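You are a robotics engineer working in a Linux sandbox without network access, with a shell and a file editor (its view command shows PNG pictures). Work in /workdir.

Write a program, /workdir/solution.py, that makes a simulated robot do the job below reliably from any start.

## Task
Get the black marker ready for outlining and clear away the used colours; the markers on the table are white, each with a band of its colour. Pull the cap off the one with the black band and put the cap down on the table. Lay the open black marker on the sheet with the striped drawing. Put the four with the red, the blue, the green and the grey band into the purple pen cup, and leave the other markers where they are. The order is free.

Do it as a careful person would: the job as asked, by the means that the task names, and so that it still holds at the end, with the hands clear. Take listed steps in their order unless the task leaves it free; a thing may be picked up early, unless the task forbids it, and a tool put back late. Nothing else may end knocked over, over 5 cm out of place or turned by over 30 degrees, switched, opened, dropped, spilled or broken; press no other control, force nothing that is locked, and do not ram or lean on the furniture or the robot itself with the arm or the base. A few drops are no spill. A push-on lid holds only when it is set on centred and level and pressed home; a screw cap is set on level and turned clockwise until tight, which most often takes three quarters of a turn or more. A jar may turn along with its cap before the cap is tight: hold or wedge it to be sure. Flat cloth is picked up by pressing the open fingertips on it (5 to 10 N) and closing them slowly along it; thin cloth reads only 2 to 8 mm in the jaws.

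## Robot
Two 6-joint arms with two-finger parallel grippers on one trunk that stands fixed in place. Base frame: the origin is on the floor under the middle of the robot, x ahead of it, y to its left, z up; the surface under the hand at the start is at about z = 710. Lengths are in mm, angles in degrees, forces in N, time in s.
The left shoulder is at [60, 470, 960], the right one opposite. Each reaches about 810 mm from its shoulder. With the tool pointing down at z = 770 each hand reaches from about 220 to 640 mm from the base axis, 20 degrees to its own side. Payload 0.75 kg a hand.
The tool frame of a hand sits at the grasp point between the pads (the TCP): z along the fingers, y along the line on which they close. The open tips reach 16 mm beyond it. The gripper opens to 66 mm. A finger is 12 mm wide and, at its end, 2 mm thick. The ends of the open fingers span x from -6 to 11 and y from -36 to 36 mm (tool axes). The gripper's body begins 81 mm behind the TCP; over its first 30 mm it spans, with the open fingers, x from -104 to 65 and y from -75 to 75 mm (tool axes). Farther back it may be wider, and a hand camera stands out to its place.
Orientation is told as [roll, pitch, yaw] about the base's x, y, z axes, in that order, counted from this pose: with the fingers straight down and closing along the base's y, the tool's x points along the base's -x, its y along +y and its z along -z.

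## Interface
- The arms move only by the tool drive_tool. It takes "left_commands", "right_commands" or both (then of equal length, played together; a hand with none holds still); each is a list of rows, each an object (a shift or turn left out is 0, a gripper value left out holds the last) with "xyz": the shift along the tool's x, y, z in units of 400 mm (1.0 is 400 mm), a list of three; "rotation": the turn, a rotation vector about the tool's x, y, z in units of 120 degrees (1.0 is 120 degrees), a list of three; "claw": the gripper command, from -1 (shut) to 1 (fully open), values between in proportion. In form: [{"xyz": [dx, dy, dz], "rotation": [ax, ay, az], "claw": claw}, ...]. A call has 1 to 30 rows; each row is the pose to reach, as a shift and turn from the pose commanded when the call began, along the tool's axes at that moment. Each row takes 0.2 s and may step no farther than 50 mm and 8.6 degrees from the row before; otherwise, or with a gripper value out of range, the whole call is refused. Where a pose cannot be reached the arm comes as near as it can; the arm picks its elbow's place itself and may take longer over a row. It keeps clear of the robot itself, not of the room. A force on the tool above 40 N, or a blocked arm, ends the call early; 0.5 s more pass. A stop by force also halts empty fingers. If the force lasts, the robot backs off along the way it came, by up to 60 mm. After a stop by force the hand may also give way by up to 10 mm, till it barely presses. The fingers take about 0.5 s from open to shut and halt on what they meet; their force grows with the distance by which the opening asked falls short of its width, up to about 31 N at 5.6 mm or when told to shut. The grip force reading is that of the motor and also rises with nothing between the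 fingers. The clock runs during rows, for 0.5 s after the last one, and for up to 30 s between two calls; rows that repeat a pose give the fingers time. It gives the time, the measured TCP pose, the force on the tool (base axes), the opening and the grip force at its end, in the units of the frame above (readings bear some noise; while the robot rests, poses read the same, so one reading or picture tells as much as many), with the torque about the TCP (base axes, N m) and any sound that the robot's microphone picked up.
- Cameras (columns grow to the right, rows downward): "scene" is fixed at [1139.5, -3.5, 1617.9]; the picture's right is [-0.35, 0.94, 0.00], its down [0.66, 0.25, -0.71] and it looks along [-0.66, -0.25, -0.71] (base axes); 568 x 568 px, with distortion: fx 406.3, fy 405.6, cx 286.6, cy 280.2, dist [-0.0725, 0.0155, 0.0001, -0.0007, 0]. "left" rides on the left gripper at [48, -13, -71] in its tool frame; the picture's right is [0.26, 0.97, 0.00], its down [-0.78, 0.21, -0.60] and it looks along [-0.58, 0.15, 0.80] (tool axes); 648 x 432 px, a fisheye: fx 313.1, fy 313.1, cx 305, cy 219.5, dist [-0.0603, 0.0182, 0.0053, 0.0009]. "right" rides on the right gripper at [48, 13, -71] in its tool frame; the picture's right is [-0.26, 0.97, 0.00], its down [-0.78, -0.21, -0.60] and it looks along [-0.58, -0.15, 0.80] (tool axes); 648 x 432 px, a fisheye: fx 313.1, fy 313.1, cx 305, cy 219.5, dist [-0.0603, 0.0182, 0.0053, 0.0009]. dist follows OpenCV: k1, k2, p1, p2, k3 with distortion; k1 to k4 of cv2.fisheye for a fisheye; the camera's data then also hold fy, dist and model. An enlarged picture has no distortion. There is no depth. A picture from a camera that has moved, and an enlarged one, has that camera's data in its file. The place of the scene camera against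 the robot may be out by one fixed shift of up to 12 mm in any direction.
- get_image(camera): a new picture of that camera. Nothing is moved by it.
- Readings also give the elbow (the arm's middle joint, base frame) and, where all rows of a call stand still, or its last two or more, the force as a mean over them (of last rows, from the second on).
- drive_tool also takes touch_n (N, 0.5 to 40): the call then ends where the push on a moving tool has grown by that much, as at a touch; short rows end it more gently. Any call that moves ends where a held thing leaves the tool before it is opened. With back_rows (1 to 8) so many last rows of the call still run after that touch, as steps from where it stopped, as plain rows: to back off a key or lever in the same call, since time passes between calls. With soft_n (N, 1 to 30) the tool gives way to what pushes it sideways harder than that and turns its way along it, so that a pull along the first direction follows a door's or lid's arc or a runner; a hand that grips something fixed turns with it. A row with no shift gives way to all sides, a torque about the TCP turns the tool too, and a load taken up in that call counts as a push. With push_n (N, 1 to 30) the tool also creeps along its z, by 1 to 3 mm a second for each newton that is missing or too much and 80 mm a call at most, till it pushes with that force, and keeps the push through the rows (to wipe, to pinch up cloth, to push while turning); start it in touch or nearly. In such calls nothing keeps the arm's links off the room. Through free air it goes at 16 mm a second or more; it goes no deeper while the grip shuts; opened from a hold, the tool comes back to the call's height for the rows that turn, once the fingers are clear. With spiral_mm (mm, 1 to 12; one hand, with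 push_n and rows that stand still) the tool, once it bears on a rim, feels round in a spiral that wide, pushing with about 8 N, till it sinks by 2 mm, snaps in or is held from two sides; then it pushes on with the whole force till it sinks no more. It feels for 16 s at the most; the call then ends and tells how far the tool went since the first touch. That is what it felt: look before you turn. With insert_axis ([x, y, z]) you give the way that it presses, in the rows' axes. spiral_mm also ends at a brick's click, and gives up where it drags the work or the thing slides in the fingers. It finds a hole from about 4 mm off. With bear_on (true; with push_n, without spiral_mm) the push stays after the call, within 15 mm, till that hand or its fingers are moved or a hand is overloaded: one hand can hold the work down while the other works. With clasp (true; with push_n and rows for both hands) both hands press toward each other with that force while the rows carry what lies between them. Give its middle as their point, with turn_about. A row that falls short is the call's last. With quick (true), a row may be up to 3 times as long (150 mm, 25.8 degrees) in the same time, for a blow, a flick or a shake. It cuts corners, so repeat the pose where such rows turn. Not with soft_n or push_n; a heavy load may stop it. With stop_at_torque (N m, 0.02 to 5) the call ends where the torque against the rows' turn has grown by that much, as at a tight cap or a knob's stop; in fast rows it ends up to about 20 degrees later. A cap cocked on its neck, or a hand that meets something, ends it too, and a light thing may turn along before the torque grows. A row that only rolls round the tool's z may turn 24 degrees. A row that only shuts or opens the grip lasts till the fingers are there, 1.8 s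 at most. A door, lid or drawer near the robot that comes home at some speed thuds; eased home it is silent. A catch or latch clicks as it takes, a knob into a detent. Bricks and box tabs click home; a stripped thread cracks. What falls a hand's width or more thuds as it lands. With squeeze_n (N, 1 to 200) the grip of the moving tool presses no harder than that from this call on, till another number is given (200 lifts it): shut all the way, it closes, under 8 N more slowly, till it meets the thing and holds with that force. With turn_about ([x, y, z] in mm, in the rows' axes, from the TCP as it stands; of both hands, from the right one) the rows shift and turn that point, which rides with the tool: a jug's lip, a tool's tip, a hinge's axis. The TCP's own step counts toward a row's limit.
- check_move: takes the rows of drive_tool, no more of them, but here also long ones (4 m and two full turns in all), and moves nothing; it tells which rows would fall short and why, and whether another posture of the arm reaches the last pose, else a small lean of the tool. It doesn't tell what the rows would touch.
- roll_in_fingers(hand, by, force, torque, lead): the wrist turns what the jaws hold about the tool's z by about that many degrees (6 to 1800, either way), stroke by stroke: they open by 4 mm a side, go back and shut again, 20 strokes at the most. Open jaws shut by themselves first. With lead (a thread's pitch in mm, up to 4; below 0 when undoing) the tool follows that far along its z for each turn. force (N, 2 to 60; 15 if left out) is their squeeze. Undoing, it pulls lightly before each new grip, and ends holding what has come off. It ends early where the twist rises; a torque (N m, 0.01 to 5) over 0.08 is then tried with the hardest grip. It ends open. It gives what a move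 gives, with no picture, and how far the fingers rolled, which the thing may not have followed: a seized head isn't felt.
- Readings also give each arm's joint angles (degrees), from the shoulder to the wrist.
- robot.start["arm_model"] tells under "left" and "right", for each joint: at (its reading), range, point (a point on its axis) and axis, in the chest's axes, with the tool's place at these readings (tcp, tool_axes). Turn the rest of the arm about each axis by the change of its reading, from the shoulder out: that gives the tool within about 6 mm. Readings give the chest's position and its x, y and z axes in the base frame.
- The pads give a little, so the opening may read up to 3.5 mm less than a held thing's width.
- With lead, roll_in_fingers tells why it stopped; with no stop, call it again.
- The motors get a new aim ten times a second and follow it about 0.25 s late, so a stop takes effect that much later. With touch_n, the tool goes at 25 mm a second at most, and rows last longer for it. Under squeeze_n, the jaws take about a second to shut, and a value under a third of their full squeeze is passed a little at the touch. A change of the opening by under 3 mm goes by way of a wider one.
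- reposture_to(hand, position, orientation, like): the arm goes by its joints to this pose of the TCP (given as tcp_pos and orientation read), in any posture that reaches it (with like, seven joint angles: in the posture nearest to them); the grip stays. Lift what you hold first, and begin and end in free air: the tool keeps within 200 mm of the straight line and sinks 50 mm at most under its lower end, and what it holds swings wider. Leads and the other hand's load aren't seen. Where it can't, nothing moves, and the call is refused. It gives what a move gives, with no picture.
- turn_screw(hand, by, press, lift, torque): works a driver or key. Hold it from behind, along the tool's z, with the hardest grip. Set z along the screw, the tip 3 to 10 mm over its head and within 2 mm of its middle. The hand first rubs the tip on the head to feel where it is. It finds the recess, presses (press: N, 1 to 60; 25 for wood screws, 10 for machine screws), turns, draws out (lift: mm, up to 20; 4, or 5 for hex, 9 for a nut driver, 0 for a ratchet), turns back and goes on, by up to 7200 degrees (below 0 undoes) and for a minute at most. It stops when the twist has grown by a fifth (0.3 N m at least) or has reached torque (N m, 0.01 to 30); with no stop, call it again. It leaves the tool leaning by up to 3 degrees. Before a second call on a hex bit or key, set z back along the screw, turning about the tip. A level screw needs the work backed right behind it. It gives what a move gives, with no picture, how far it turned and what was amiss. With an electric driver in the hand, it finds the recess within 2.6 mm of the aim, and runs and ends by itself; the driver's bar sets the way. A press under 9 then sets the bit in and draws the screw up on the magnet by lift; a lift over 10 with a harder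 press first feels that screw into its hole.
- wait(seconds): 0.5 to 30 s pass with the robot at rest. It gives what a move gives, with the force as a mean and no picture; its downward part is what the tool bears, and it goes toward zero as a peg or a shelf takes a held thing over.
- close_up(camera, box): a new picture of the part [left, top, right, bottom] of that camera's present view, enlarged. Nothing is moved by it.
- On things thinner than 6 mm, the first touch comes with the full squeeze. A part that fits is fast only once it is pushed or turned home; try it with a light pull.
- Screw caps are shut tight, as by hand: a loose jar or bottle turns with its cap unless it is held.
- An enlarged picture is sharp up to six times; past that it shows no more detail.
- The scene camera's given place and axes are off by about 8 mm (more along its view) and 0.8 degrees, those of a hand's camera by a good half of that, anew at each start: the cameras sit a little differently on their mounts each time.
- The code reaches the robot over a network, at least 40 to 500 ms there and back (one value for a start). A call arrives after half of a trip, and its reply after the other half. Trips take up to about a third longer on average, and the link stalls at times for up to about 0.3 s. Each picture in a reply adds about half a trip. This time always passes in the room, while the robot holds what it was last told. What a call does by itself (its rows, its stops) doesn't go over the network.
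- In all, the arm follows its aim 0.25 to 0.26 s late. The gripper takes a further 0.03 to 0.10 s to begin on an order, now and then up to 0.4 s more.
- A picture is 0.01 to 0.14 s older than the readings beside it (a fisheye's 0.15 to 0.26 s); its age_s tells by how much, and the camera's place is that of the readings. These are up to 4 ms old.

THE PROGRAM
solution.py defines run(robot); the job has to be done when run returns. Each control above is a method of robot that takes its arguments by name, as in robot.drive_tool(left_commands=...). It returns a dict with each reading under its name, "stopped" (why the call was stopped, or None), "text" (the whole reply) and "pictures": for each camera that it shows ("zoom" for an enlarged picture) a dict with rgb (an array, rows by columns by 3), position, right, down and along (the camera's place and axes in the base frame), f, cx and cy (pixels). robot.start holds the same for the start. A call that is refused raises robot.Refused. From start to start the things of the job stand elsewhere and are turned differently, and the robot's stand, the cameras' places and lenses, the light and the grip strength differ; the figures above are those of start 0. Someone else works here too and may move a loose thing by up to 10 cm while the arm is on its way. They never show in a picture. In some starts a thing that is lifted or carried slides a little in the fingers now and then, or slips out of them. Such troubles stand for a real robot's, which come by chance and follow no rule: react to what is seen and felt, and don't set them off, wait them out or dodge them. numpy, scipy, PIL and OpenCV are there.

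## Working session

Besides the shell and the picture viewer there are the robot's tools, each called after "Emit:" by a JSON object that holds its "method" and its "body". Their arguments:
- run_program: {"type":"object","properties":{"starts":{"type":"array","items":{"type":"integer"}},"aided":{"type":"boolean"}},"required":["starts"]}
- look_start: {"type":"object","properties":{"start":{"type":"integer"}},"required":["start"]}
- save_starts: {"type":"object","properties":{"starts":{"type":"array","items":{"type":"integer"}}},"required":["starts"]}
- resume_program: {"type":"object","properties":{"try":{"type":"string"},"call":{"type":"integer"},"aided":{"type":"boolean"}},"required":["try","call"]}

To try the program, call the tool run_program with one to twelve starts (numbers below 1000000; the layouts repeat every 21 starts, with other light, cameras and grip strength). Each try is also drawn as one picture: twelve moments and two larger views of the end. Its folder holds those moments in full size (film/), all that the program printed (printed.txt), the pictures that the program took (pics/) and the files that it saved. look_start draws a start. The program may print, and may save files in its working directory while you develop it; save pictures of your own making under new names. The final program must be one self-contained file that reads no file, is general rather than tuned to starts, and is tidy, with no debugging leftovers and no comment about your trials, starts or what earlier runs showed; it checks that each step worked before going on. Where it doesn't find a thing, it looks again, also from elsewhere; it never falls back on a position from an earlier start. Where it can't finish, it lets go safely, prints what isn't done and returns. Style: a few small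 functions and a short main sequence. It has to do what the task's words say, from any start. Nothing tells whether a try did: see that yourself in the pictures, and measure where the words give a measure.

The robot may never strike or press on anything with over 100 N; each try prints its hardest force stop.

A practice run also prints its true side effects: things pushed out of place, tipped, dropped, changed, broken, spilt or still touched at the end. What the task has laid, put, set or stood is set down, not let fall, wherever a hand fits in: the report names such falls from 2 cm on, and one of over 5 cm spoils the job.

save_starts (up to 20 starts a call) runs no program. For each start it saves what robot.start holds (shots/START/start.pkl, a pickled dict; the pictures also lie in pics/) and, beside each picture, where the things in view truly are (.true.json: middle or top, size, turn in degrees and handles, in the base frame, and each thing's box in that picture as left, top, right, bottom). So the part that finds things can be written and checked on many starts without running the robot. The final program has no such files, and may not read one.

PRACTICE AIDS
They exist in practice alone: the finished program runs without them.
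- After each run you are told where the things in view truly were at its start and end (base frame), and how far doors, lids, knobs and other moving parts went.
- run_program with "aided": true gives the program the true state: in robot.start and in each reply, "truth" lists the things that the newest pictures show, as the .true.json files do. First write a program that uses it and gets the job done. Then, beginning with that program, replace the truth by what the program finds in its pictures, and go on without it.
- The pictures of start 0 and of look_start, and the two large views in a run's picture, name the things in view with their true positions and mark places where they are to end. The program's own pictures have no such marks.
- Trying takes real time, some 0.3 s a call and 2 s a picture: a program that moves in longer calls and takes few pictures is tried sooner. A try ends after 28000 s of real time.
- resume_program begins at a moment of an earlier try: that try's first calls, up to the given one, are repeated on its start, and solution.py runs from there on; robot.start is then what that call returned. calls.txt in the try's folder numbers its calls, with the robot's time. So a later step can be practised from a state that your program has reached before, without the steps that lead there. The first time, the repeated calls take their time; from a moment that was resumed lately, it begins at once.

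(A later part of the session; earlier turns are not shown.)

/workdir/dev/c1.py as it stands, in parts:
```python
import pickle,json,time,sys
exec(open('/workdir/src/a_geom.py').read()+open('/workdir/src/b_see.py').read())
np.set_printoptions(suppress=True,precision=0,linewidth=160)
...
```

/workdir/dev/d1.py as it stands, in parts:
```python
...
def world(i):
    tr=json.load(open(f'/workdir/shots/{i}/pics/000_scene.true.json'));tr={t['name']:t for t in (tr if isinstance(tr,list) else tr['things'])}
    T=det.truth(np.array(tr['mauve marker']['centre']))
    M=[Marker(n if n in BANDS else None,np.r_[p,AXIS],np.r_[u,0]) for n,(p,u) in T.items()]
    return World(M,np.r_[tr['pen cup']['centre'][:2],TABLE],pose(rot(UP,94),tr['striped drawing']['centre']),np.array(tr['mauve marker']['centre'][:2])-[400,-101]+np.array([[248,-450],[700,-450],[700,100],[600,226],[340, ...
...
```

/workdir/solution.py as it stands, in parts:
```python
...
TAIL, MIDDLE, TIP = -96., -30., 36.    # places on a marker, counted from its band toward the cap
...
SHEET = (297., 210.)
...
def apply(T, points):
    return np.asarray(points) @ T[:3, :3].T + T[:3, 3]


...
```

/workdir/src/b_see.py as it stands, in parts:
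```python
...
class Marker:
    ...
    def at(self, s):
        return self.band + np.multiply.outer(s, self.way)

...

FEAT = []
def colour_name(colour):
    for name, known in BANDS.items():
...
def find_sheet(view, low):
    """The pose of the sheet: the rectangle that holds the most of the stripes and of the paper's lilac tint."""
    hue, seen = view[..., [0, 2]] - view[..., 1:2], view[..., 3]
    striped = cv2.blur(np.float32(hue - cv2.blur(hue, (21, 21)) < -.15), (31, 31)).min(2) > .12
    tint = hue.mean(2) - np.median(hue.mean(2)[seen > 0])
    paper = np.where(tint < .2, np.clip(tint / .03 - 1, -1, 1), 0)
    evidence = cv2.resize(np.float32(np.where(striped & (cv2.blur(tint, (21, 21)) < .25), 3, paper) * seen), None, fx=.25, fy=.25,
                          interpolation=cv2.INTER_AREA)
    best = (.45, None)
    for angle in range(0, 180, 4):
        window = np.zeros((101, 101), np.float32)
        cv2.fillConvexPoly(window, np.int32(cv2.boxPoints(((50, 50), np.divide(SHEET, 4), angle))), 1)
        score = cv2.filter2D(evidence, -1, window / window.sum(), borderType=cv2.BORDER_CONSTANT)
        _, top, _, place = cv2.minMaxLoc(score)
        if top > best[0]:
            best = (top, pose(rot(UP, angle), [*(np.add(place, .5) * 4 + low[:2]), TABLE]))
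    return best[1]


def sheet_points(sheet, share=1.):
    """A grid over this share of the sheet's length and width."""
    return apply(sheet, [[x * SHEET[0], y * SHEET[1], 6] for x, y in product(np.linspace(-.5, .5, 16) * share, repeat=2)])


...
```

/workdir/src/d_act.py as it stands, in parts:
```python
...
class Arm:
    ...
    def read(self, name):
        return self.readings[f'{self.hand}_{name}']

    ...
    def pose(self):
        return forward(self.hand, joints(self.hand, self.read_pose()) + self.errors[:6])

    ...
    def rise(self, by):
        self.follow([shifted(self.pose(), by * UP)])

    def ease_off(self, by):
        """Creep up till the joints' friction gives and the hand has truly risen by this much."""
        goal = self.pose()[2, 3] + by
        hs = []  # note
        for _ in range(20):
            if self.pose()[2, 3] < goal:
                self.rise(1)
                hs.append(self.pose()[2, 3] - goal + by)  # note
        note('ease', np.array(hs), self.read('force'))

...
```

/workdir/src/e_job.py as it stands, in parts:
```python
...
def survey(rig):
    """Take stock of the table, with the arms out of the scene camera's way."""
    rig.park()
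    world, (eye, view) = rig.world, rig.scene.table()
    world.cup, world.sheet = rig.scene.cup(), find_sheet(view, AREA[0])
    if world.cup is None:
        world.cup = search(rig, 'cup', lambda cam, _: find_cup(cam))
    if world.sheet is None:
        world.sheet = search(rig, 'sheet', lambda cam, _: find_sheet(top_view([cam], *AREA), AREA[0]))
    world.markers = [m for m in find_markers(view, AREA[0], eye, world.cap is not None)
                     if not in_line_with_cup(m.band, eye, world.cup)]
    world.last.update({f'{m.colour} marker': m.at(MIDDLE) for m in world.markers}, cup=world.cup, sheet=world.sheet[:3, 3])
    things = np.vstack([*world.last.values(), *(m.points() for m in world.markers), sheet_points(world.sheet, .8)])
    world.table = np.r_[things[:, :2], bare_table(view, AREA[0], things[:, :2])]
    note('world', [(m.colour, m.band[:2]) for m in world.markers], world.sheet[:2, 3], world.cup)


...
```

```bash
cd /workdir && python3 - <<'E'
def sub(f,a,b):
    s=open(f).read(); assert s.count(a)==1,(f,a,s.count(a)); open(f,'w').write(s.replace(a,b))
sub('src/b_see.py','''    evidence = cv2.resize(np.float32(np.where(striped & (cv2.blur(tint, (21, 21)) < .25), 3, paper) * seen), None, fx=.25, fy=.25,
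                          interpolation=cv2.INTER_AREA)
''','''    evidence = np.float32(np.where(striped & (cv2.blur(tint, (21, 21)) < .25), 3, paper) * seen)
    evidence = cv2.resize(evidence, None, fx=.25, fy=.25, interpolation=cv2.INTER_AREA)
''')
sub('src/b_see.py','''    return apply(sheet, [[x * SHEET[0], y * SHEET[1], 6] for x, y in product(np.linspace(-.5, .5, 16) * share, repeat=2)])
''','''    grid = product(np.linspace(-.5, .5, 16) * share, repeat=2)
    return apply(sheet, [[x * SHEET[0], y * SHEET[1], 6] for x, y in grid])
''')
sub('src/e_job.py','''    world.last.update({f'{m.colour} marker': m.at(MIDDLE) for m in world.markers}, cup=world.cup, sheet=world.sheet[:3, 3])
''','''    world.last.update({f'{m.colour} marker': m.at(MIDDLE) for m in world.markers},
                      cup=world.cup, sheet=world.sheet[:3, 3])
''')
sub('src/b_see.py','FEAT = []\ndef colour_name','FEAT = []  # note\ndef colour_name')
sub('src/d_act.py','''        for _ in range(20):
            if self.pose()[2, 3] < goal:
                self.rise(1)
                hs.append(self.pose()[2, 3] - goal + by)  # note
''','''        for _ in range(25):
            if self.pose()[2, 3] >= goal:
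                break
            self.rise(1)
            hs.append(self.pose()[2, 3] - goal + by)  # note
''')
E
python3 clean.py; python3 -c "import solution"; rm -rf __pycache__; sed -n '/^# -* looking/,$p' solution.py | head -150 | tail -85
```

```text
unused ['_', '__init__', 'run']
undefined ['trouble']
long [] 1132
            return found
    survey(rig)
    found = of_colour(marker.colour, rig.world.markers)
    if marker.colour in rig.world.put or not found or not found.lies_like(marker):
        raise Trouble(f'the {marker.colour} marker is not where it was')
    return found


# ---------------------------------------------------------------- handling

def tips_height(arm):
    return apply(arm.pose(), hand_points(arm.read('finger_gap')))[:, 2].min() - TABLE


def come_down(rig, grasp, marker, height=-12, step=2.5):
    """Bring the hand down at the marker's place till it rests on the table or is at this height."""
    arm, T = rig.arms[grasp.hand], grasp.pose(marker)
    arm.travel(shifted(T, 65 * UP), rig.world.cup)
    cup = rig.scene.cup()
    if cup is not None and np.linalg.norm(cup - rig.world.cup) > 20:
        raise Trouble('the cup was moved')
    arm.settle(shifted(T, 35 * UP), 3.)
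    arm.lower(shifted(T, 18 * UP), shifted(T, height * UP), step)
    rig.world.last[f'{marker.colour} marker'] = marker.at(MIDDLE)


def take(rig, grasp, marker):
    """Set the open fingers on the table round the marker and shut them."""
    arm = rig.arms[grasp.hand]
    arm.jaws(grasp.opening)
    come_down(rig, grasp, marker)
    if not -12 < tips_height(arm) < 7:
        raise Trouble(f'the {arm.hand} fingers did not come down on the table')
    if grasp.roll:           # the lower finger leaves the table as it closes in
        arm.jaws(18)
        arm.lower(arm.pose(), shifted(grasp.pose(marker), -12 * UP), 2.5)
    if rig.world.on_sheet(apply(arm.pose(), [[0, -20, 16], [0, 20, 16]]), 10).any():
        arm.ease_off(1.5)    # fingers that shut on the paper would pinch it up
    arm.jaws(0)
    if not arm.holds():
        raise Trouble(f'the {arm.hand} hand did not get the {marker.colour} marker')
    arm.held = grasp, marker


def lift(rig, arm):
    """Lift the held marker a little, and bring it away from the table's edge before it goes higher."""
    top = shifted(arm.pose(), 30 * UP)
    arm.settle(top, 6.)
    arm.follow([shifted(top, way_inland(*arm.held, rig.world, 30))])


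def pick(rig, grasp, marker):
    take(rig, grasp, sight(rig, grasp, marker))
    lift(rig, rig.arms[grasp.hand])


def let_go(arm):
    arm.held = None
    arm.jaws(max(28, arm.read('finger_gap')))
    arm.rise(45)


def lay(rig, grasp, spot):
    """Set the held marker down at this spot."""
    if rig.world.on_sheet(spot.points(), 0).any():
        come_down(rig, grasp, spot, 8, 6)    # paper slides away from under a marker that is pressed on it
    else:
        come_down(rig, grasp, spot)
    let_go(rig.arms[grasp.hand])


def shift(rig, marker, plan_next):
    """Lay the marker at a free spot from which the job can go on."""
    plan = plan_shift(marker, rig.world, plan_next)
    if plan is None:
        raise Hopeless(f'the {marker.colour} marker lies out of reach')
    grasp, spot = plan
    pick(rig, grasp, marker)
    lay(rig, grasp, spot)


def put_in_cup(rig, grasp):
    """Stand the held marker in the cup, after a last look at where the cup is."""
    arm, world = rig.arms[grasp.hand], rig.world
    for _ in range(4):
```

Emit:
{"method": "run_program", "body": {"starts": [100,101,102,103,104,105,106,107,108,109,110]}}

```text
start 100: the program ran to its end; ended at 824 s after 641 calls; force stops 0; side effects: none; picture: runs/020_start100/film.png
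truly, at the start (base frame, mm): black marker middle [517.0, -187.0, 716.0], turned -88.0 degrees; white table top [440.0, -305.0, 710.0], turned -90.0 degrees; striped drawing middle [352.0, -277.0, 711.0], its own corners [[240.0, -134.0, 710.0], [255.0, -429.0, 719.0], [463.0, -417.0, 726.0], [438.0, -131.0, 730.0]], 100% lying open; red marker middle [296.0, -11.0, 716.0], turned -177.0 degrees; pen cup middle [278.0, 83.0, 759.0], turned -21.0 degrees; grey marker middle [518.0, 16.0, 716.0], turned 79.0 degrees; cornflower blue marker middle [540.0, -80.0, 716.0], turned -26.0 degrees; emerald green marker middle [308.0, 234.0, 716.0], turned -44.0 degrees; red marker cap middle [348.0, 5.0, 716.0], turned -154.0 degrees; peach marker middle [425.0, -39.0, 716.0], turned 101.0 degrees; mauve marker middle [400.0, -51.0, 716.0], turned 86.0 degrees; rose pink marker middle [442.0, -57.0, 716.0], turned 103.0 degrees; emerald green marker cap middle [306.0, 288.0, 716.0], turned -22.0 degrees; peach marker cap middle [436.0, -92.0, 716.0], turned 103.0 degrees; mauve marker cap middle [413.0, -105.0, 716.0], turned 87.0 degrees; cornflower blue marker cap middle [488.0, -62.0, 716.0], turned -16.0 degrees
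truly, at the end (base frame, mm): black marker middle [359.0, -274.0, 716.0], turned 168.0 degrees; white table top [440.0, -305.0, 710.0], turned -90.0 degrees; striped drawing middle [352.0, -277.0, 711.0], its own corners [[240.0, -134.0, 710.0], [255.0, -429.0, 719.0], [463.0, -417.0, 726.0], [438.0, -131.0, 730.0]], 100% lying open; red marker middle [271.0, 94.0, 774.0], turned -5.0 degrees; pen cup middle [278.0, 85.0, 759.0], turned -20.0 degrees; grey marker middle [305.0, 94.0, 782.0], turned -34.0 degrees; cornflower blue marker middle [258.0, 93.0, 773.0], turned 175.0 degrees; emerald green marker middle [284.0, 79.0, 770.0], turned 107.0 degrees; cornflower blue marker cap middle [257.0, 118.0, 821.0], turned 175.0 degrees; emerald green marker cap middle [286.0, 49.0, 816.0], turned 107.0 degrees; grey marker cap middle [293.0, 91.0, 729.0], turned -34.0 degrees; red marker cap middle [271.0, 65.0, 728.0], turned -5.0 degrees
truly, parts that move: table drawer slides from 0 (shut) to 300 (open) mm: 0 at the start, 0 to 0 on the way, 0 at the end
The job is done.

start 101: the program ran to its end; ended at 889 s after 661 calls; force stops 0; side effects: none; picture: runs/020_start101/film.png
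truly, at the start (base frame, mm): black marker middle [517.0, -237.0, 716.0], turned -88.0 degrees; white table top [440.0, -355.0, 710.0], turned -90.0 degrees; striped drawing middle [352.0, -327.0, 711.0], its own corners [[240.0, -184.0, 710.0], [255.0, -479.0, 719.0], [463.0, -467.0, 726.0], [438.0, -181.0, 730.0]], 100% lying open; red marker middle [296.0, -61.0, 716.0], turned -177.0 degrees; pen cup middle [416.0, 118.0, 759.0], turned -54.0 degrees; grey marker middle [518.0, -34.0, 716.0], turned 79.0 degrees; cornflower blue marker middle [540.0, -130.0, 716.0], turned -26.0 degrees; emerald green marker middle [308.0, 184.0, 716.0], turned -44.0 degrees; red marker cap middle [348.0, -45.0, 716.0], turned -154.0 degrees; peach marker middle [425.0, -89.0, 716.0], turned 101.0 degrees; mauve marker middle [400.0, -101.0, 716.0], turned 86.0 degrees; rose pink marker middle [442.0, -107.0, 716.0], turned 103.0 degrees; emerald green marker cap middle [306.0, 238.0, 716.0], turned -22.0 degrees; peach marker cap middle [436.0, -142.0, 716.0], turned 103.0 degrees; cornflower blue marker cap middle [488.0, -112.0, 716.0], turned -16.0 degrees; mauve marker cap middle [413.0, -155.0, 716.0], turned 87.0 degrees
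truly, at the end (base frame, mm): black marker middle [360.0, -318.0, 716.0], turned -1.0 degrees; white table top [440.0, -355.0, 710.0], turned -90.0 degrees; striped drawing middle [352.0, -327.0, 711.0], its own corners [[240.0, -184.0, 710.0], [255.0, -479.0, 719.0], [463.0, -467.0, 726.0], [438.0, -181.0, 730.0]], 100% lying open; red marker middle [427.0, 111.0, 771.0], turned -140.0 degrees; pen cup middle [417.0, 118.0, 759.0], turned -54.0 degrees; grey marker middle [425.0, 131.0, 773.0], turned 54.0 degrees; cornflower blue marker middle [437.0, 128.0, 776.0], turned -153.0 degrees; emerald green marker middle [416.0, 116.0, 774.0], turned -171.0 degrees; grey marker cap middle [440.0, 150.0, 822.0], turned 54.0 degrees; emerald green marker cap middle [439.0, 115.0, 823.0], turned -171.0 degrees; cornflower blue marker cap middle [452.0, 136.0, 828.0], turned -153.0 degrees; red marker cap middle [454.0, 121.0, 818.0], turned -140.0 degrees
truly, parts that move: table drawer slides from 0 (shut) to 300 (open) mm: 0 at the start, 0 to 0 on the way, 0 at the end
The job is done.

start 102: the program ran to its end; ended at 847 s after 669 calls; force stops 0; side effects: none; picture: runs/020_start102/film.png
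truly, at the start (base frame, mm): black marker middle [517.0, -187.0, 716.0], turned -88.0 degrees; white table top [440.0, -305.0, 710.0], turned -90.0 degrees; striped drawing middle [352.0, -276.0, 711.0], its own corners [[240.0, -133.0, 710.0], [255.0, -429.0, 719.0], [463.0, -417.0, 726.0], [438.0, -131.0, 730.0]], 100% lying open; red marker middle [296.0, -11.0, 716.0], turned -177.0 degrees; pen cup middle [432.0, 113.0, 759.0], turned -152.0 degrees; grey marker middle [518.0, 16.0, 716.0], turned 79.0 degrees; cornflower blue marker middle [540.0, -80.0, 716.0], turned -26.0 degrees; emerald green marker middle [308.0, 234.0, 716.0], turned -44.0 degrees; red marker cap middle [348.0, 5.0, 716.0], turned -154.0 degrees; peach marker middle [425.0, -39.0, 716.0], turned 101.0 degrees; mauve marker middle [400.0, -51.0, 716.0], turned 86.0 degrees; rose pink marker middle [442.0, -57.0, 716.0], turned 103.0 degrees; emerald green marker cap middle [306.0, 288.0, 716.0], turned -22.0 degrees; mauve marker cap middle [413.0, -104.0, 716.0], turned 87.0 degrees; peach marker cap middle [436.0, -92.0, 716.0], turned 103.0 degrees; cornflower blue marker cap middle [488.0, -62.0, 716.0], turned -16.0 degrees
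truly, at the end (base frame, mm): black marker middle [358.0, -270.0, 716.0], turned -171.0 degrees; white table top [440.0, -305.0, 710.0], turned -90.0 degrees; striped drawing middle [352.0, -276.0, 711.0], its own corners [[240.0, -133.0, 710.0], [255.0, -429.0, 719.0], [463.0, -417.0, 726.0], [438.0, -131.0, 730.0]], 100% lying open; red marker middle [440.0, 102.0, 772.0], turned -153.0 degrees; pen cup middle [432.0, 113.0, 759.0], turned -152.0 degrees; grey marker middle [453.0, 115.0, 775.0], turned 26.0 degrees; cornflower blue marker middle [436.0, 131.0, 772.0], turned -147.0 degrees; emerald green marker middle [439.0, 120.0, 776.0], turned 168.0 degrees; black marker cap middle [306.0, 164.0, 716.0], turned -85.0 degrees; emerald green marker cap middle [458.0, 124.0, 827.0], turned 168.0 degrees; cornflower blue marker cap middle [462.0, 137.0, 820.0], turned -147.0 degrees; grey marker cap middle [472.0, 121.0, 826.0], turned 26.0 degrees; red marker cap middle [468.0, 105.0, 818.0], turned -153.0 degrees
truly, parts that move: table drawer slides from 0 (shut) to 300 (open) mm: 0 at the start, 0 to 0 on the way, 0 at the end
The job is done.

start 103: the program ran to its end; ended at 1159 s after 747 calls; force stops 0; side effects: none; picture: runs/020_start103/film.png
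truly, at the start (base frame, mm): black marker middle [517.0, -187.0, 716.0], turned -88.0 degrees; white table top [440.0, -305.0, 710.0], turned -90.0 degrees; striped drawing middle [352.0, -277.0, 711.0], its own corners [[240.0, -134.0, 710.0], [255.0, -429.0, 719.0], [463.0, -417.0, 726.0], [438.0, -131.0, 730.0]], 100% lying open; red marker middle [296.0, -11.0, 716.0], turned -177.0 degrees; pen cup middle [305.0, 87.0, 759.0], turned 1.0 degrees; grey marker middle [518.0, 16.0, 716.0], turned 79.0 degrees; cornflower blue marker middle [540.0, -80.0, 716.0], turned -26.0 degrees; emerald green marker middle [308.0, 234.0, 716.0], turned -44.0 degrees; red marker cap middle [348.0, 5.0, 716.0], turned -154.0 degrees; mauve marker middle [400.0, -51.0, 716.0], turned 86.0 degrees; peach marker middle [425.0, -39.0, 716.0], turned 101.0 degrees; mauve marker cap middle [413.0, -105.0, 716.0], turned 87.0 degrees; emerald green marker cap middle [306.0, 288.0, 716.0], turned -22.0 degrees; peach marker cap middle [436.0, -92.0, 716.0], turned 103.0 degrees; rose pink marker middle [442.0, -57.0, 716.0], turned 103.0 degrees; rose pink marker cap middle [453.0, -111.0, 716.0], turned 101.0 degrees
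truly, at the end (base frame, mm): black marker middle [358.0, -271.0, 716.0], turned -170.0 degrees; white table top [440.0, -305.0, 710.0], turned -90.0 degrees; striped drawing middle [352.0, -277.0, 711.0], its own corners [[240.0, -134.0, 710.0], [255.0, -429.0, 719.0], [463.0, -417.0, 726.0], [438.0, -131.0, 730.0]], 100% lying open; red marker middle [302.0, 76.0, 775.0], turned 118.0 degrees; pen cup middle [305.0, 87.0, 759.0], turned 1.0 degrees; grey marker middle [305.0, 63.0, 778.0], turned 36.0 degrees; cornflower blue marker middle [293.0, 86.0, 771.0], turned -73.0 degrees; emerald green marker middle [312.0, 87.0, 774.0], turned 88.0 degrees; cornflower blue marker cap middle [275.0, 109.0, 817.0], turned -73.0 degrees; emerald green marker cap middle [312.0, 64.0, 823.0], turned 88.0 degrees; grey marker cap middle [285.0, 73.0, 729.0], turned 36.0 degrees; red marker cap middle [326.0, 90.0, 728.0], turned 118.0 degrees
truly, parts that move: table drawer slides from 0 (shut) to 300 (open) mm: 0 at the start, 0 to 0 on the way, 0 at the end
The job is done.

start 104: the program ran to its end; ended at 839 s after 662 calls; force stops 0; side effects: none; picture: runs/020_start104/film.png
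truly, at the start (base frame, mm): black marker middle [517.0, -187.0, 716.0], turned -88.0 degrees; white table top [440.0, -305.0, 710.0], turned -90.0 degrees; striped drawing middle [352.0, -277.0, 711.0], its own corners [[240.0, -134.0, 710.0], [255.0, -429.0, 719.0], [463.0, -417.0, 726.0], [438.0, -131.0, 730.0]], 100% lying open; red marker middle [296.0, -11.0, 716.0], turned -177.0 degrees; pen cup middle [423.0, 125.0, 759.0], turned 79.0 degrees; grey marker middle [518.0, 16.0, 716.0], turned 79.0 degrees; cornflower blue marker middle [540.0, -80.0, 716.0], turned -26.0 degrees; emerald green marker middle [308.0, 234.0, 716.0], turned -44.0 degrees; red marker cap middle [348.0, 5.0, 716.0], turned -154.0 degrees; mauve marker cap middle [413.0, -105.0, 716.0], turned 87.0 degrees; rose pink marker cap middle [453.0, -111.0, 716.0], turned 101.0 degrees; peach marker cap middle [436.0, -92.0, 716.0], turned 103.0 degrees; emerald green marker cap middle [306.0, 288.0, 716.0], turned -22.0 degrees; mauve marker middle [400.0, -51.0, 716.0], turned 86.0 degrees; rose pink marker middle [442.0, -57.0, 716.0], turned 103.0 degrees; black marker cap middle [522.0, -133.0, 716.0], turned -101.0 degrees
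truly, at the end (base frame, mm): black marker middle [358.0, -268.0, 716.0], turned -174.0 degrees; white table top [440.0, -305.0, 710.0], turned -90.0 degrees; striped drawing middle [352.0, -277.0, 711.0], its own corners [[240.0, -134.0, 710.0], [255.0, -429.0, 719.0], [463.0, -417.0, 726.0], [438.0, -131.0, 730.0]], 100% lying open; red marker middle [436.0, 122.0, 776.0], turned -159.0 degrees; pen cup middle [430.0, 125.0, 759.0], turned 80.0 degrees; grey marker middle [447.0, 138.0, 775.0], turned -5.0 degrees; cornflower blue marker middle [447.0, 119.0, 772.0], turned -126.0 degrees; emerald green marker middle [429.0, 134.0, 774.0], turned 166.0 degrees; grey marker cap middle [457.0, 155.0, 826.0], turned -5.0 degrees; emerald green marker cap middle [452.0, 138.0, 824.0], turned 166.0 degrees; red marker cap middle [452.0, 118.0, 828.0], turned -159.0 degrees; cornflower blue marker cap middle [465.0, 138.0, 820.0], turned -126.0 degrees; black marker cap middle [300.0, 68.0, 716.0], turned -81.0 degrees
truly, parts that move: table drawer slides from 0 (shut) to 300 (open) mm: 0 at the start, 0 to 0 on the way, 0 at the end
The job is done.

start 105: the program ran to its end; ended at 972 s after 675 calls; force stops 0; side effects: none; picture: runs/020_start105/film.png
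truly, at the start (base frame, mm): black marker middle [517.0, -237.0, 716.0], turned -88.0 degrees; white table top [440.0, -355.0, 710.0], turned -90.0 degrees; striped drawing middle [352.0, -327.0, 711.0], its own corners [[240.0, -184.0, 710.0], [255.0, -479.0, 719.0], [463.0, -467.0, 726.0], [438.0, -181.0, 730.0]], 100% lying open; red marker middle [296.0, -61.0, 716.0], turned -177.0 degrees; pen cup middle [418.0, 108.0, 759.0], turned -1.0 degrees; grey marker middle [518.0, -34.0, 716.0], turned 79.0 degrees; cornflower blue marker middle [540.0, -130.0, 716.0], turned -26.0 degrees; emerald green marker middle [308.0, 184.0, 716.0], turned -44.0 degrees; red marker cap middle [348.0, -45.0, 716.0], turned -154.0 degrees; peach marker middle [425.0, -89.0, 716.0], turned 101.0 degrees; mauve marker middle [400.0, -101.0, 716.0], turned 86.0 degrees; rose pink marker middle [442.0, -107.0, 716.0], turned 103.0 degrees; emerald green marker cap middle [306.0, 238.0, 716.0], turned -22.0 degrees; peach marker cap middle [436.0, -142.0, 716.0], turned 103.0 degrees; cornflower blue marker cap middle [488.0, -112.0, 716.0], turned -16.0 degrees; mauve marker cap middle [413.0, -155.0, 716.0], turned 87.0 degrees
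truly, at the end (base frame, mm): black marker middle [358.0, -324.0, 716.0], turned -176.0 degrees; white table top [440.0, -355.0, 710.0], turned -90.0 degrees; striped drawing middle [352.0, -327.0, 711.0], its own corners [[240.0, -184.0, 710.0], [255.0, -479.0, 719.0], [463.0, -467.0, 726.0], [438.0, -181.0, 730.0]], 100% lying open; red marker middle [426.0, 126.0, 774.0], turned -148.0 degrees; pen cup middle [419.0, 109.0, 759.0], turned -1.0 degrees; grey marker middle [414.0, 130.0, 773.0], turned 16.0 degrees; cornflower blue marker middle [435.0, 117.0, 775.0], turned -150.0 degrees; emerald green marker middle [426.0, 104.0, 770.0], turned 179.0 degrees; grey marker cap middle [433.0, 146.0, 822.0], turned 16.0 degrees; black marker cap middle [305.0, 169.0, 716.0], turned -82.0 degrees; red marker cap middle [445.0, 138.0, 824.0], turned -148.0 degrees; cornflower blue marker cap middle [454.0, 128.0, 825.0], turned -150.0 degrees; emerald green marker cap middle [455.0, 108.0, 816.0], turned 179.0 degrees
truly, parts that move: table drawer slides from 0 (shut) to 300 (open) mm: 0 at the start, 0 to 0 on the way, 0 at the end
The job is done.

start 106: the program ran to its end; ended at 3361 s after 1710 calls; force stops 0; side effects: marker green on the floor; marker green/cap on the floor; picture: runs/020_start106/film.png
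truly, at the start (base frame, mm): black marker middle [517.0, -187.0, 716.0], turned -88.0 degrees; white table top [440.0, -305.0, 710.0], turned -90.0 degrees; striped drawing middle [352.0, -277.0, 711.0], its own corners [[240.0, -134.0, 710.0], [255.0, -429.0, 719.0], [463.0, -417.0, 726.0], [438.0, -131.0, 730.0]], 100% lying open; red marker middle [296.0, -11.0, 716.0], turned -177.0 degrees; pen cup middle [402.0, 154.0, 759.0], turned -166.0 degrees; grey marker middle [518.0, 16.0, 716.0], turned 79.0 degrees; cornflower blue marker middle [540.0, -80.0, 716.0], turned -26.0 degrees; emerald green marker middle [308.0, 234.0, 716.0], turned -44.0 degrees; emerald green marker cap middle [306.0, 288.0, 716.0], turned -22.0 degrees; red marker cap middle [348.0, 5.0, 716.0], turned -154.0 degrees; peach marker middle [425.0, -39.0, 716.0], turned 101.0 degrees; mauve marker middle [400.0, -51.0, 716.0], turned 86.0 degrees; rose pink marker middle [442.0, -57.0, 716.0], turned 103.0 degrees; grey marker cap middle [518.0, -38.0, 716.0], turned -90.0 degrees; cornflower blue marker cap middle [488.0, -62.0, 716.0], turned -16.0 degrees; peach marker cap middle [436.0, -92.0, 716.0], turned 103.0 degrees
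truly, at the end (base frame, mm): black marker middle [357.0, -278.0, 716.0], turned -171.0 degrees; white table top [440.0, -305.0, 710.0], turned -90.0 degrees; striped drawing middle [352.0, -276.0, 711.0], its own corners [[240.0, -133.0, 710.0], [255.0, -429.0, 719.0], [463.0, -417.0, 726.0], [438.0, -131.0, 730.0]], 100% lying open; red marker middle [405.0, 153.0, 773.0], turned -155.0 degrees; pen cup middle [404.0, 154.0, 759.0], turned -166.0 degrees; grey marker middle [412.0, 141.0, 771.0], turned -37.0 degrees; cornflower blue marker middle [418.0, 157.0, 772.0], turned -132.0 degrees; black marker cap middle [296.0, 221.0, 716.0], turned -98.0 degrees; cornflower blue marker cap middle [433.0, 179.0, 820.0], turned -132.0 degrees; red marker cap middle [431.0, 153.0, 821.0], turned -155.0 degrees; grey marker cap middle [440.0, 142.0, 818.0], turned -37.0 degrees
truly, parts that move: table drawer slides from 0 (shut) to 300 (open) mm: 0 at the start, 0 to 0 on the way, 0 at the end
the marker slipped out of the left hand
the green marker is nowhere to be seen
the green marker is nowhere to be seen
Not done: put the green marker into the cup

start 107: the program ran to its end; ended at 921 s after 704 calls; force stops 0; side effects: none; picture: runs/020_start107/film.png
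truly, at the start (base frame, mm): black marker middle [567.0, -237.0, 716.0], turned -88.0 degrees; white table top [490.0, -355.0, 710.0], turned -90.0 degrees; striped drawing middle [402.0, -327.0, 711.0], its own corners [[290.0, -184.0, 710.0], [305.0, -479.0, 719.0], [513.0, -467.0, 726.0], [488.0, -181.0, 730.0]], 100% lying open; red marker middle [346.0, -61.0, 716.0], turned -177.0 degrees; pen cup middle [343.0, 47.0, 759.0], turned -77.0 degrees; grey marker middle [568.0, -34.0, 716.0], turned 79.0 degrees; cornflower blue marker middle [590.0, -130.0, 716.0], turned -26.0 degrees; emerald green marker middle [358.0, 184.0, 716.0], turned -44.0 degrees; mauve marker cap middle [463.0, -155.0, 716.0], turned 87.0 degrees; rose pink marker cap middle [503.0, -161.0, 716.0], turned 101.0 degrees; peach marker cap middle [486.0, -142.0, 716.0], turned 103.0 degrees; mauve marker middle [450.0, -101.0, 716.0], turned 86.0 degrees; rose pink marker middle [492.0, -107.0, 716.0], turned 103.0 degrees; black marker cap middle [572.0, -183.0, 716.0], turned -101.0 degrees; red marker cap middle [398.0, -45.0, 716.0], turned -154.0 degrees; peach marker middle [475.0, -89.0, 716.0], turned 101.0 degrees
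truly, at the end (base frame, mm): black marker middle [407.0, -326.0, 716.0], turned -163.0 degrees; white table top [490.0, -355.0, 710.0], turned -90.0 degrees; striped drawing middle [402.0, -327.0, 711.0], its own corners [[290.0, -184.0, 710.0], [305.0, -479.0, 719.0], [513.0, -467.0, 726.0], [488.0, -181.0, 730.0]], 100% lying open; red marker middle [325.0, 43.0, 779.0], turned -103.0 degrees; pen cup middle [349.0, 48.0, 759.0], turned -72.0 degrees; grey marker middle [357.0, 63.0, 772.0], turned -51.0 degrees; cornflower blue marker middle [361.0, 44.0, 772.0], turned -167.0 degrees; emerald green marker middle [350.0, 53.0, 773.0], turned 162.0 degrees; emerald green marker cap middle [376.0, 55.0, 821.0], turned 162.0 degrees; grey marker cap middle [384.0, 65.0, 819.0], turned -51.0 degrees; cornflower blue marker cap middle [387.0, 51.0, 819.0], turned -167.0 degrees
truly, parts that move: table drawer slides from 0 (shut) to 300 (open) mm: 0 at the start, 0 to 0 on the way, 0 at the end
the marker slipped out of the right hand
The job is done.

start 108: the program ran to its end; ended at 1991 s after 1452 calls; force stops 0; side effects: none; picture: runs/020_start108/film.png
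truly, at the start (base frame, mm): black marker middle [517.0, -137.0, 716.0], turned -88.0 degrees; white table top [440.0, -255.0, 710.0], turned -90.0 degrees; striped drawing middle [352.0, -226.0, 711.0], its own corners [[240.0, -83.0, 710.0], [255.0, -379.0, 719.0], [463.0, -367.0, 726.0], [438.0, -81.0, 730.0]], 100% lying open; red marker middle [296.0, 39.0, 716.0], turned -177.0 degrees; pen cup middle [411.0, 197.0, 759.0], turned 140.0 degrees; grey marker middle [518.0, 66.0, 716.0], turned 79.0 degrees; cornflower blue marker middle [540.0, -30.0, 716.0], turned -26.0 degrees; emerald green marker middle [308.0, 284.0, 716.0], turned -44.0 degrees; mauve marker cap middle [413.0, -54.0, 716.0], turned 87.0 degrees; peach marker cap middle [436.0, -42.0, 716.0], turned 103.0 degrees; mauve marker middle [400.0, -1.0, 716.0], turned 86.0 degrees; rose pink marker cap middle [453.0, -61.0, 716.0], turned 101.0 degrees; rose pink marker middle [442.0, -7.0, 716.0], turned 103.0 degrees; peach marker middle [425.0, 11.0, 716.0], turned 101.0 degrees; red marker cap middle [348.0, 55.0, 716.0], turned -154.0 degrees; cornflower blue marker cap middle [488.0, -12.0, 716.0], turned -16.0 degrees
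truly, at the end (base frame, mm): black marker middle [359.0, -219.0, 716.0], turned -173.0 degrees; white table top [440.0, -255.0, 710.0], turned -90.0 degrees; striped drawing middle [352.0, -226.0, 711.0], its own corners [[240.0, -83.0, 710.0], [255.0, -379.0, 719.0], [463.0, -367.0, 726.0], [438.0, -81.0, 730.0]], 100% lying open; red marker middle [430.0, 199.0, 773.0], turned -177.0 degrees; pen cup middle [415.0, 197.0, 759.0], turned 140.0 degrees; grey marker middle [427.0, 213.0, 776.0], turned 53.0 degrees; cornflower blue marker middle [423.0, 184.0, 771.0], turned -175.0 degrees; emerald green marker middle [416.0, 198.0, 773.0], turned -179.0 degrees; black marker cap middle [265.0, 141.0, 716.0], turned -79.0 degrees; emerald green marker cap middle [441.0, 198.0, 822.0], turned -179.0 degrees; red marker cap middle [454.0, 200.0, 822.0], turned -177.0 degrees; cornflower blue marker cap middle [451.0, 187.0, 818.0], turned -175.0 degrees; grey marker cap middle [402.0, 214.0, 728.0], turned 53.0 degrees
truly, parts that move: table drawer slides from 0 (shut) to 300 (open) mm: 0 at the start, 0 to 0 on the way, 0 at the end
The job is done.

start 109: the program ran to its end; ended at 1011 s after 734 calls; force stops 0; side effects: none; picture: runs/020_start109/film.png
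truly, at the start (base frame, mm): black marker middle [517.0, -137.0, 716.0], turned -88.0 degrees; white table top [440.0, -255.0, 710.0], turned -90.0 degrees; striped drawing middle [352.0, -227.0, 711.0], its own corners [[240.0, -84.0, 710.0], [255.0, -379.0, 719.0], [463.0, -367.0, 726.0], [438.0, -81.0, 730.0]], 100% lying open; red marker middle [296.0, 39.0, 716.0], turned -177.0 degrees; pen cup middle [392.0, 176.0, 759.0], turned -114.0 degrees; grey marker middle [518.0, 66.0, 716.0], turned 79.0 degrees; cornflower blue marker middle [540.0, -30.0, 716.0], turned -26.0 degrees; emerald green marker middle [308.0, 284.0, 716.0], turned -44.0 degrees; mauve marker cap middle [413.0, -55.0, 716.0], turned 87.0 degrees; peach marker cap middle [436.0, -42.0, 716.0], turned 103.0 degrees; rose pink marker cap middle [453.0, -61.0, 716.0], turned 101.0 degrees; mauve marker middle [400.0, -1.0, 716.0], turned 86.0 degrees; rose pink marker middle [442.0, -7.0, 716.0], turned 103.0 degrees; peach marker middle [425.0, 11.0, 716.0], turned 101.0 degrees; red marker cap middle [348.0, 55.0, 716.0], turned -154.0 degrees; cornflower blue marker cap middle [488.0, -12.0, 716.0], turned -16.0 degrees
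truly, at the end (base frame, mm): black marker middle [351.0, -232.0, 716.0], turned 3.0 degrees; white table top [440.0, -255.0, 710.0], turned -90.0 degrees; striped drawing middle [347.0, -230.0, 711.0], its own corners [[236.0, -86.0, 710.0], [249.0, -381.0, 719.0], [457.0, -371.0, 726.0], [434.0, -85.0, 730.0]], 100% lying open; red marker middle [403.0, 179.0, 780.0], turned -150.0 degrees; pen cup middle [393.0, 176.0, 759.0], turned -114.0 degrees; grey marker middle [416.0, 183.0, 780.0], turned -41.0 degrees; cornflower blue marker middle [400.0, 168.0, 771.0], turned 165.0 degrees; emerald green marker middle [388.0, 179.0, 775.0], turned 179.0 degrees; emerald green marker cap middle [408.0, 178.0, 826.0], turned 179.0 degrees; black marker cap middle [293.0, 256.0, 716.0], turned -102.0 degrees; cornflower blue marker cap middle [429.0, 168.0, 817.0], turned 165.0 degrees; red marker cap middle [383.0, 180.0, 729.0], turned -150.0 degrees; grey marker cap middle [398.0, 179.0, 729.0], turned -41.0 degrees
truly, parts that move: table drawer slides from 0 (shut) to 300 (open) mm: 0 at the start, 0 to 0 on the way, 0 at the end
the marker slipped out of the right hand
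The job is done.

start 110: the program ran to its end; ended at 969 s after 671 calls; force stops 0; side effects: none; picture: runs/020_start110/film.png
truly, at the start (base frame, mm): black marker middle [567.0, -237.0, 716.0], turned -88.0 degrees; white table top [490.0, -355.0, 710.0], turned -90.0 degrees; striped drawing middle [402.0, -327.0, 711.0], its own corners [[290.0, -184.0, 710.0], [305.0, -479.0, 719.0], [513.0, -467.0, 726.0], [488.0, -181.0, 730.0]], 100% lying open; red marker middle [346.0, -61.0, 716.0], turned -177.0 degrees; pen cup middle [441.0, 123.0, 759.0], turned 122.0 degrees; grey marker middle [568.0, -34.0, 716.0], turned 79.0 degrees; cornflower blue marker middle [590.0, -130.0, 716.0], turned -26.0 degrees; emerald green marker middle [358.0, 184.0, 716.0], turned -44.0 degrees; red marker cap middle [398.0, -45.0, 716.0], turned -154.0 degrees; emerald green marker cap middle [356.0, 238.0, 716.0], turned -22.0 degrees; mauve marker middle [450.0, -101.0, 716.0], turned 86.0 degrees; peach marker middle [475.0, -89.0, 716.0], turned 101.0 degrees; rose pink marker middle [492.0, -107.0, 716.0], turned 103.0 degrees; mauve marker cap middle [463.0, -155.0, 716.0], turned 87.0 degrees; peach marker cap middle [486.0, -142.0, 716.0], turned 103.0 degrees; cornflower blue marker cap middle [538.0, -112.0, 716.0], turned -16.0 degrees
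truly, at the end (base frame, mm): black marker middle [405.0, -320.0, 716.0], turned 3.0 degrees; white table top [490.0, -355.0, 710.0], turned -90.0 degrees; striped drawing middle [402.0, -327.0, 711.0], its own corners [[290.0, -184.0, 710.0], [305.0, -479.0, 719.0], [513.0, -467.0, 726.0], [488.0, -181.0, 730.0]], 100% lying open; red marker middle [452.0, 113.0, 775.0], turned -146.0 degrees; pen cup middle [441.0, 123.0, 759.0], turned 122.0 degrees; grey marker middle [456.0, 127.0, 773.0], turned 30.0 degrees; cornflower blue marker middle [444.0, 142.0, 773.0], turned -146.0 degrees; emerald green marker middle [442.0, 125.0, 773.0], turned -166.0 degrees; cornflower blue marker cap middle [469.0, 149.0, 820.0], turned -146.0 degrees; emerald green marker cap middle [467.0, 126.0, 822.0], turned -166.0 degrees; grey marker cap middle [478.0, 139.0, 822.0], turned 30.0 degrees
truly, parts that move: table drawer slides from 0 (shut) to 300 (open) mm: 0 at the start, 0 to 0 on the way, 0 at the end
The job is done.
```

```bash
cd /workdir; cp solution.py solution_020.py; ls runs/020_start106 runs/020_start106/film; ls runs/020_start106/pics | grep -E "scene.png|left.png|right.png" | tr '\n' ' ' | cut -c1-1500; echo; ls runs/020_start108/pics | grep -E "scene.png|left.png|right.png" | tr '\n' ' '; cat runs/020_start106/printed.txt; sed -n '395,470p' runs/020_start106/calls.txt | tr '\n' ';'
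```

```text
runs/020_start106:
calls.txt
film
film.png
pics
printed.txt
solution.py

runs/020_start106/film:
00_0s.png
01_189s.png
02_500s.png
03_644s.png
04_1052s.png
05_1440s.png
06_1931s.png
07_2104s.png
08_2134s.png
09_2373s.png
10_2920s.png
11_3361s.png
000_left.png 000_right.png 000_scene.png 009_scene.png 1002_right.png 1011_right.png 1017_right.png 1024_right.png 1034_right.png 1041_right.png 1048_right.png 1052_scene.png 1061_scene.png 1069_right.png 1075_right.png 1079_scene.png 1101_scene.png 1123_scene.png 1132_scene.png 1139_left.png 1149_right.png 1154_scene.png 1175_scene.png 119_scene.png 1207_scene.png 1220_scene.png 1229_scene.png 1231_scene.png 1240_scene.png 1242_scene.png 1249_left.png 1255_left.png 1262_left.png 1273_left.png 1280_left.png 1287_left.png 128_scene.png 1299_left.png 1306_left.png 1313_left.png 1323_left.png 1329_left.png 1335_left.png 1347_left.png 1353_left.png 1360_left.png 1369_left.png 1376_left.png 137_scene.png 1382_left.png 1391_left.png 1396_left.png 1404_left.png 1413_left.png 1420_left.png 1426_left.png 1434_right.png 1441_right.png 1447_right.png 1457_right.png 1465_right.png 1471_right.png 1481_left.png 1488_left.png 148_right.png 1495_left.png 1504_left.png 1511_left.png 1517_left.png 1528_left.png 1534_left.png 153_scene.png 1541_left.png 1551_right.png 1557_right.png 1564_right.png 1575_right.png 1581_right.png 1588_right.png 1598_right.png 1604_right.png 1611_right.png 1622_right.png 1628_right.png 1635_right.png 1645_right.png 1652_right.png 1660_right.png 1669_right.png 1676_right.png 1682_right.png 1693_right.png 1700_right.png 1707_right.png 1716_right.png 1724_right.png 1729_right.png 1737_right.png 1743_right.png 1750_right.png 1760_right.png 1767_right.png 1773_right.png

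000_left.png 000_right.png 000_scene.png 009_scene.png 1015_scene.png 1038_scene.png 1047_scene.png 1055_right.png 1060_scene.png 1082_scene.png 1107_scene.png 1116_scene.png 1124_right.png 1129_scene.png 1153_scene.png 1177_scene.png 1186_scene.png 1194_right.png 1199_scene.png 1222_scene.png 122_scene.png 1246_scene.png 1255_scene.png 1263_right.png 1268_scene.png 1291_scene.png 1315_scene.png 131_scene.png 1324_scene.png 1332_right.png 1337_scene.png 1360_scene.png 1386_scene.png 1395_scene.png 1401_left.png 140_scene.png 1411_right.png 1416_scene.png 1436_scene.png 1469_scene.png 1482_scene.png 1491_scene.png 149_left.png 155_scene.png 181_scene.png 214_scene.png 223_scene.png 225_scene.png 234_scene.png 243_left.png 248_scene.png 279_scene.png 301_scene.png 310_scene.png 318_left.png 324_scene.png 346_scene.png 380_scene.png 389_scene.png 391_scene.png 400_scene.png 408_left.png 414_scene.png 436_scene.png 470_scene.png 479_scene.png 481_scene.png 490_scene.png 497_left.png 502_scene.png 520_scene.png 551_scene.png 560_scene.png 562_scene.png 571_scene.png 579_right.png 584_scene.png 610_scene.png 628_scene.png 637_scene.png 645_right.png 651_scene.png 674_scene.png 695_scene.png 704_scene.png 712_right.png 717_scene.png 741_scene.png 766_scene.png 775_scene.png 783_right.png 788_scene.png 813_scene.png 836_scene.png 845_scene.png 853_right.png 858_scene.png 881_scene.png 903_scene.png 912_scene.png 920_right.png 925_scene.png 950_scene.png 970_scene.png 979_scene.png 987_right.png 992_scene.png the marker slipped out of the left hand
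the green marker is nowhere to be seen
the green marker is nowhere to be seen
Not done: put the green marker into the cup
395 540.8 s close_up;396 547.9 s get_image;397 548.0 s close_up;398 548.1 s close_up;399 548.3 s close_up;400 548.4 s close_up;401 548.6 s close_up;402 548.7 s close_up;403 548.9 s close_up;404 549.0 s close_up;405 551.9 s get_image;406 552.1 s close_up;407 559.0 s get_image;408 560.8 s drive_tool;409 565.4 s drive_tool;410 570.0 s drive_tool;411 571.5 s drive_tool;412 572.4 s drive_tool;413 573.8 s wait;414 573.9 s get_image;415 580.4 s drive_tool;416 585.0 s drive_tool;417 586.4 s drive_tool;418 587.2 s drive_tool;419 588.7 s drive_tool;420 593.3 s drive_tool;421 596.6 s drive_tool;422 597.6 s drive_tool;423 599.0 s wait;424 599.1 s get_image;425 602.5 s drive_tool;426 605.3 s drive_tool;427 606.5 s drive_tool;428 607.3 s drive_tool;429 607.4 s get_image;430 607.6 s close_up;431 608.8 s drive_tool;432 609.6 s drive_tool;433 610.5 s drive_tool;434 611.3 s drive_tool;435 612.1 s drive_tool;436 612.9 s drive_tool;437 613.9 s drive_tool;438 614.7 s drive_tool;439 615.5 s drive_tool;440 616.3 s drive_tool;441 617.3 s drive_tool;442 618.1 s drive_tool;443 618.9 s drive_tool;444 619.7 s drive_tool;445 620.5 s drive_tool;446 623.0 s drive_tool;447 623.8 s drive_tool;448 624.6 s drive_tool;449 625.6 s drive_tool;450 628.4 s drive_tool;451 630.0 s drive_tool;452 631.1 s drive_tool;453 635.7 s drive_tool;454 639.1 s drive_tool;455 639.9 s drive_tool;456 640.0 s get_image;457 640.2 s close_up;458 640.3 s close_up;459 640.5 s close_up;460 640.6 s close_up;461 640.8 s close_up;462 640.9 s close_up;463 641.1 s close_up;464 641.2 s close_up;465 644.1 s get_image;466 644.3 s close_up;467 651.4 s get_image;468 653.0 s drive_tool;469 657.6 s drive_tool;470 662.2 s drive_tool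;
```

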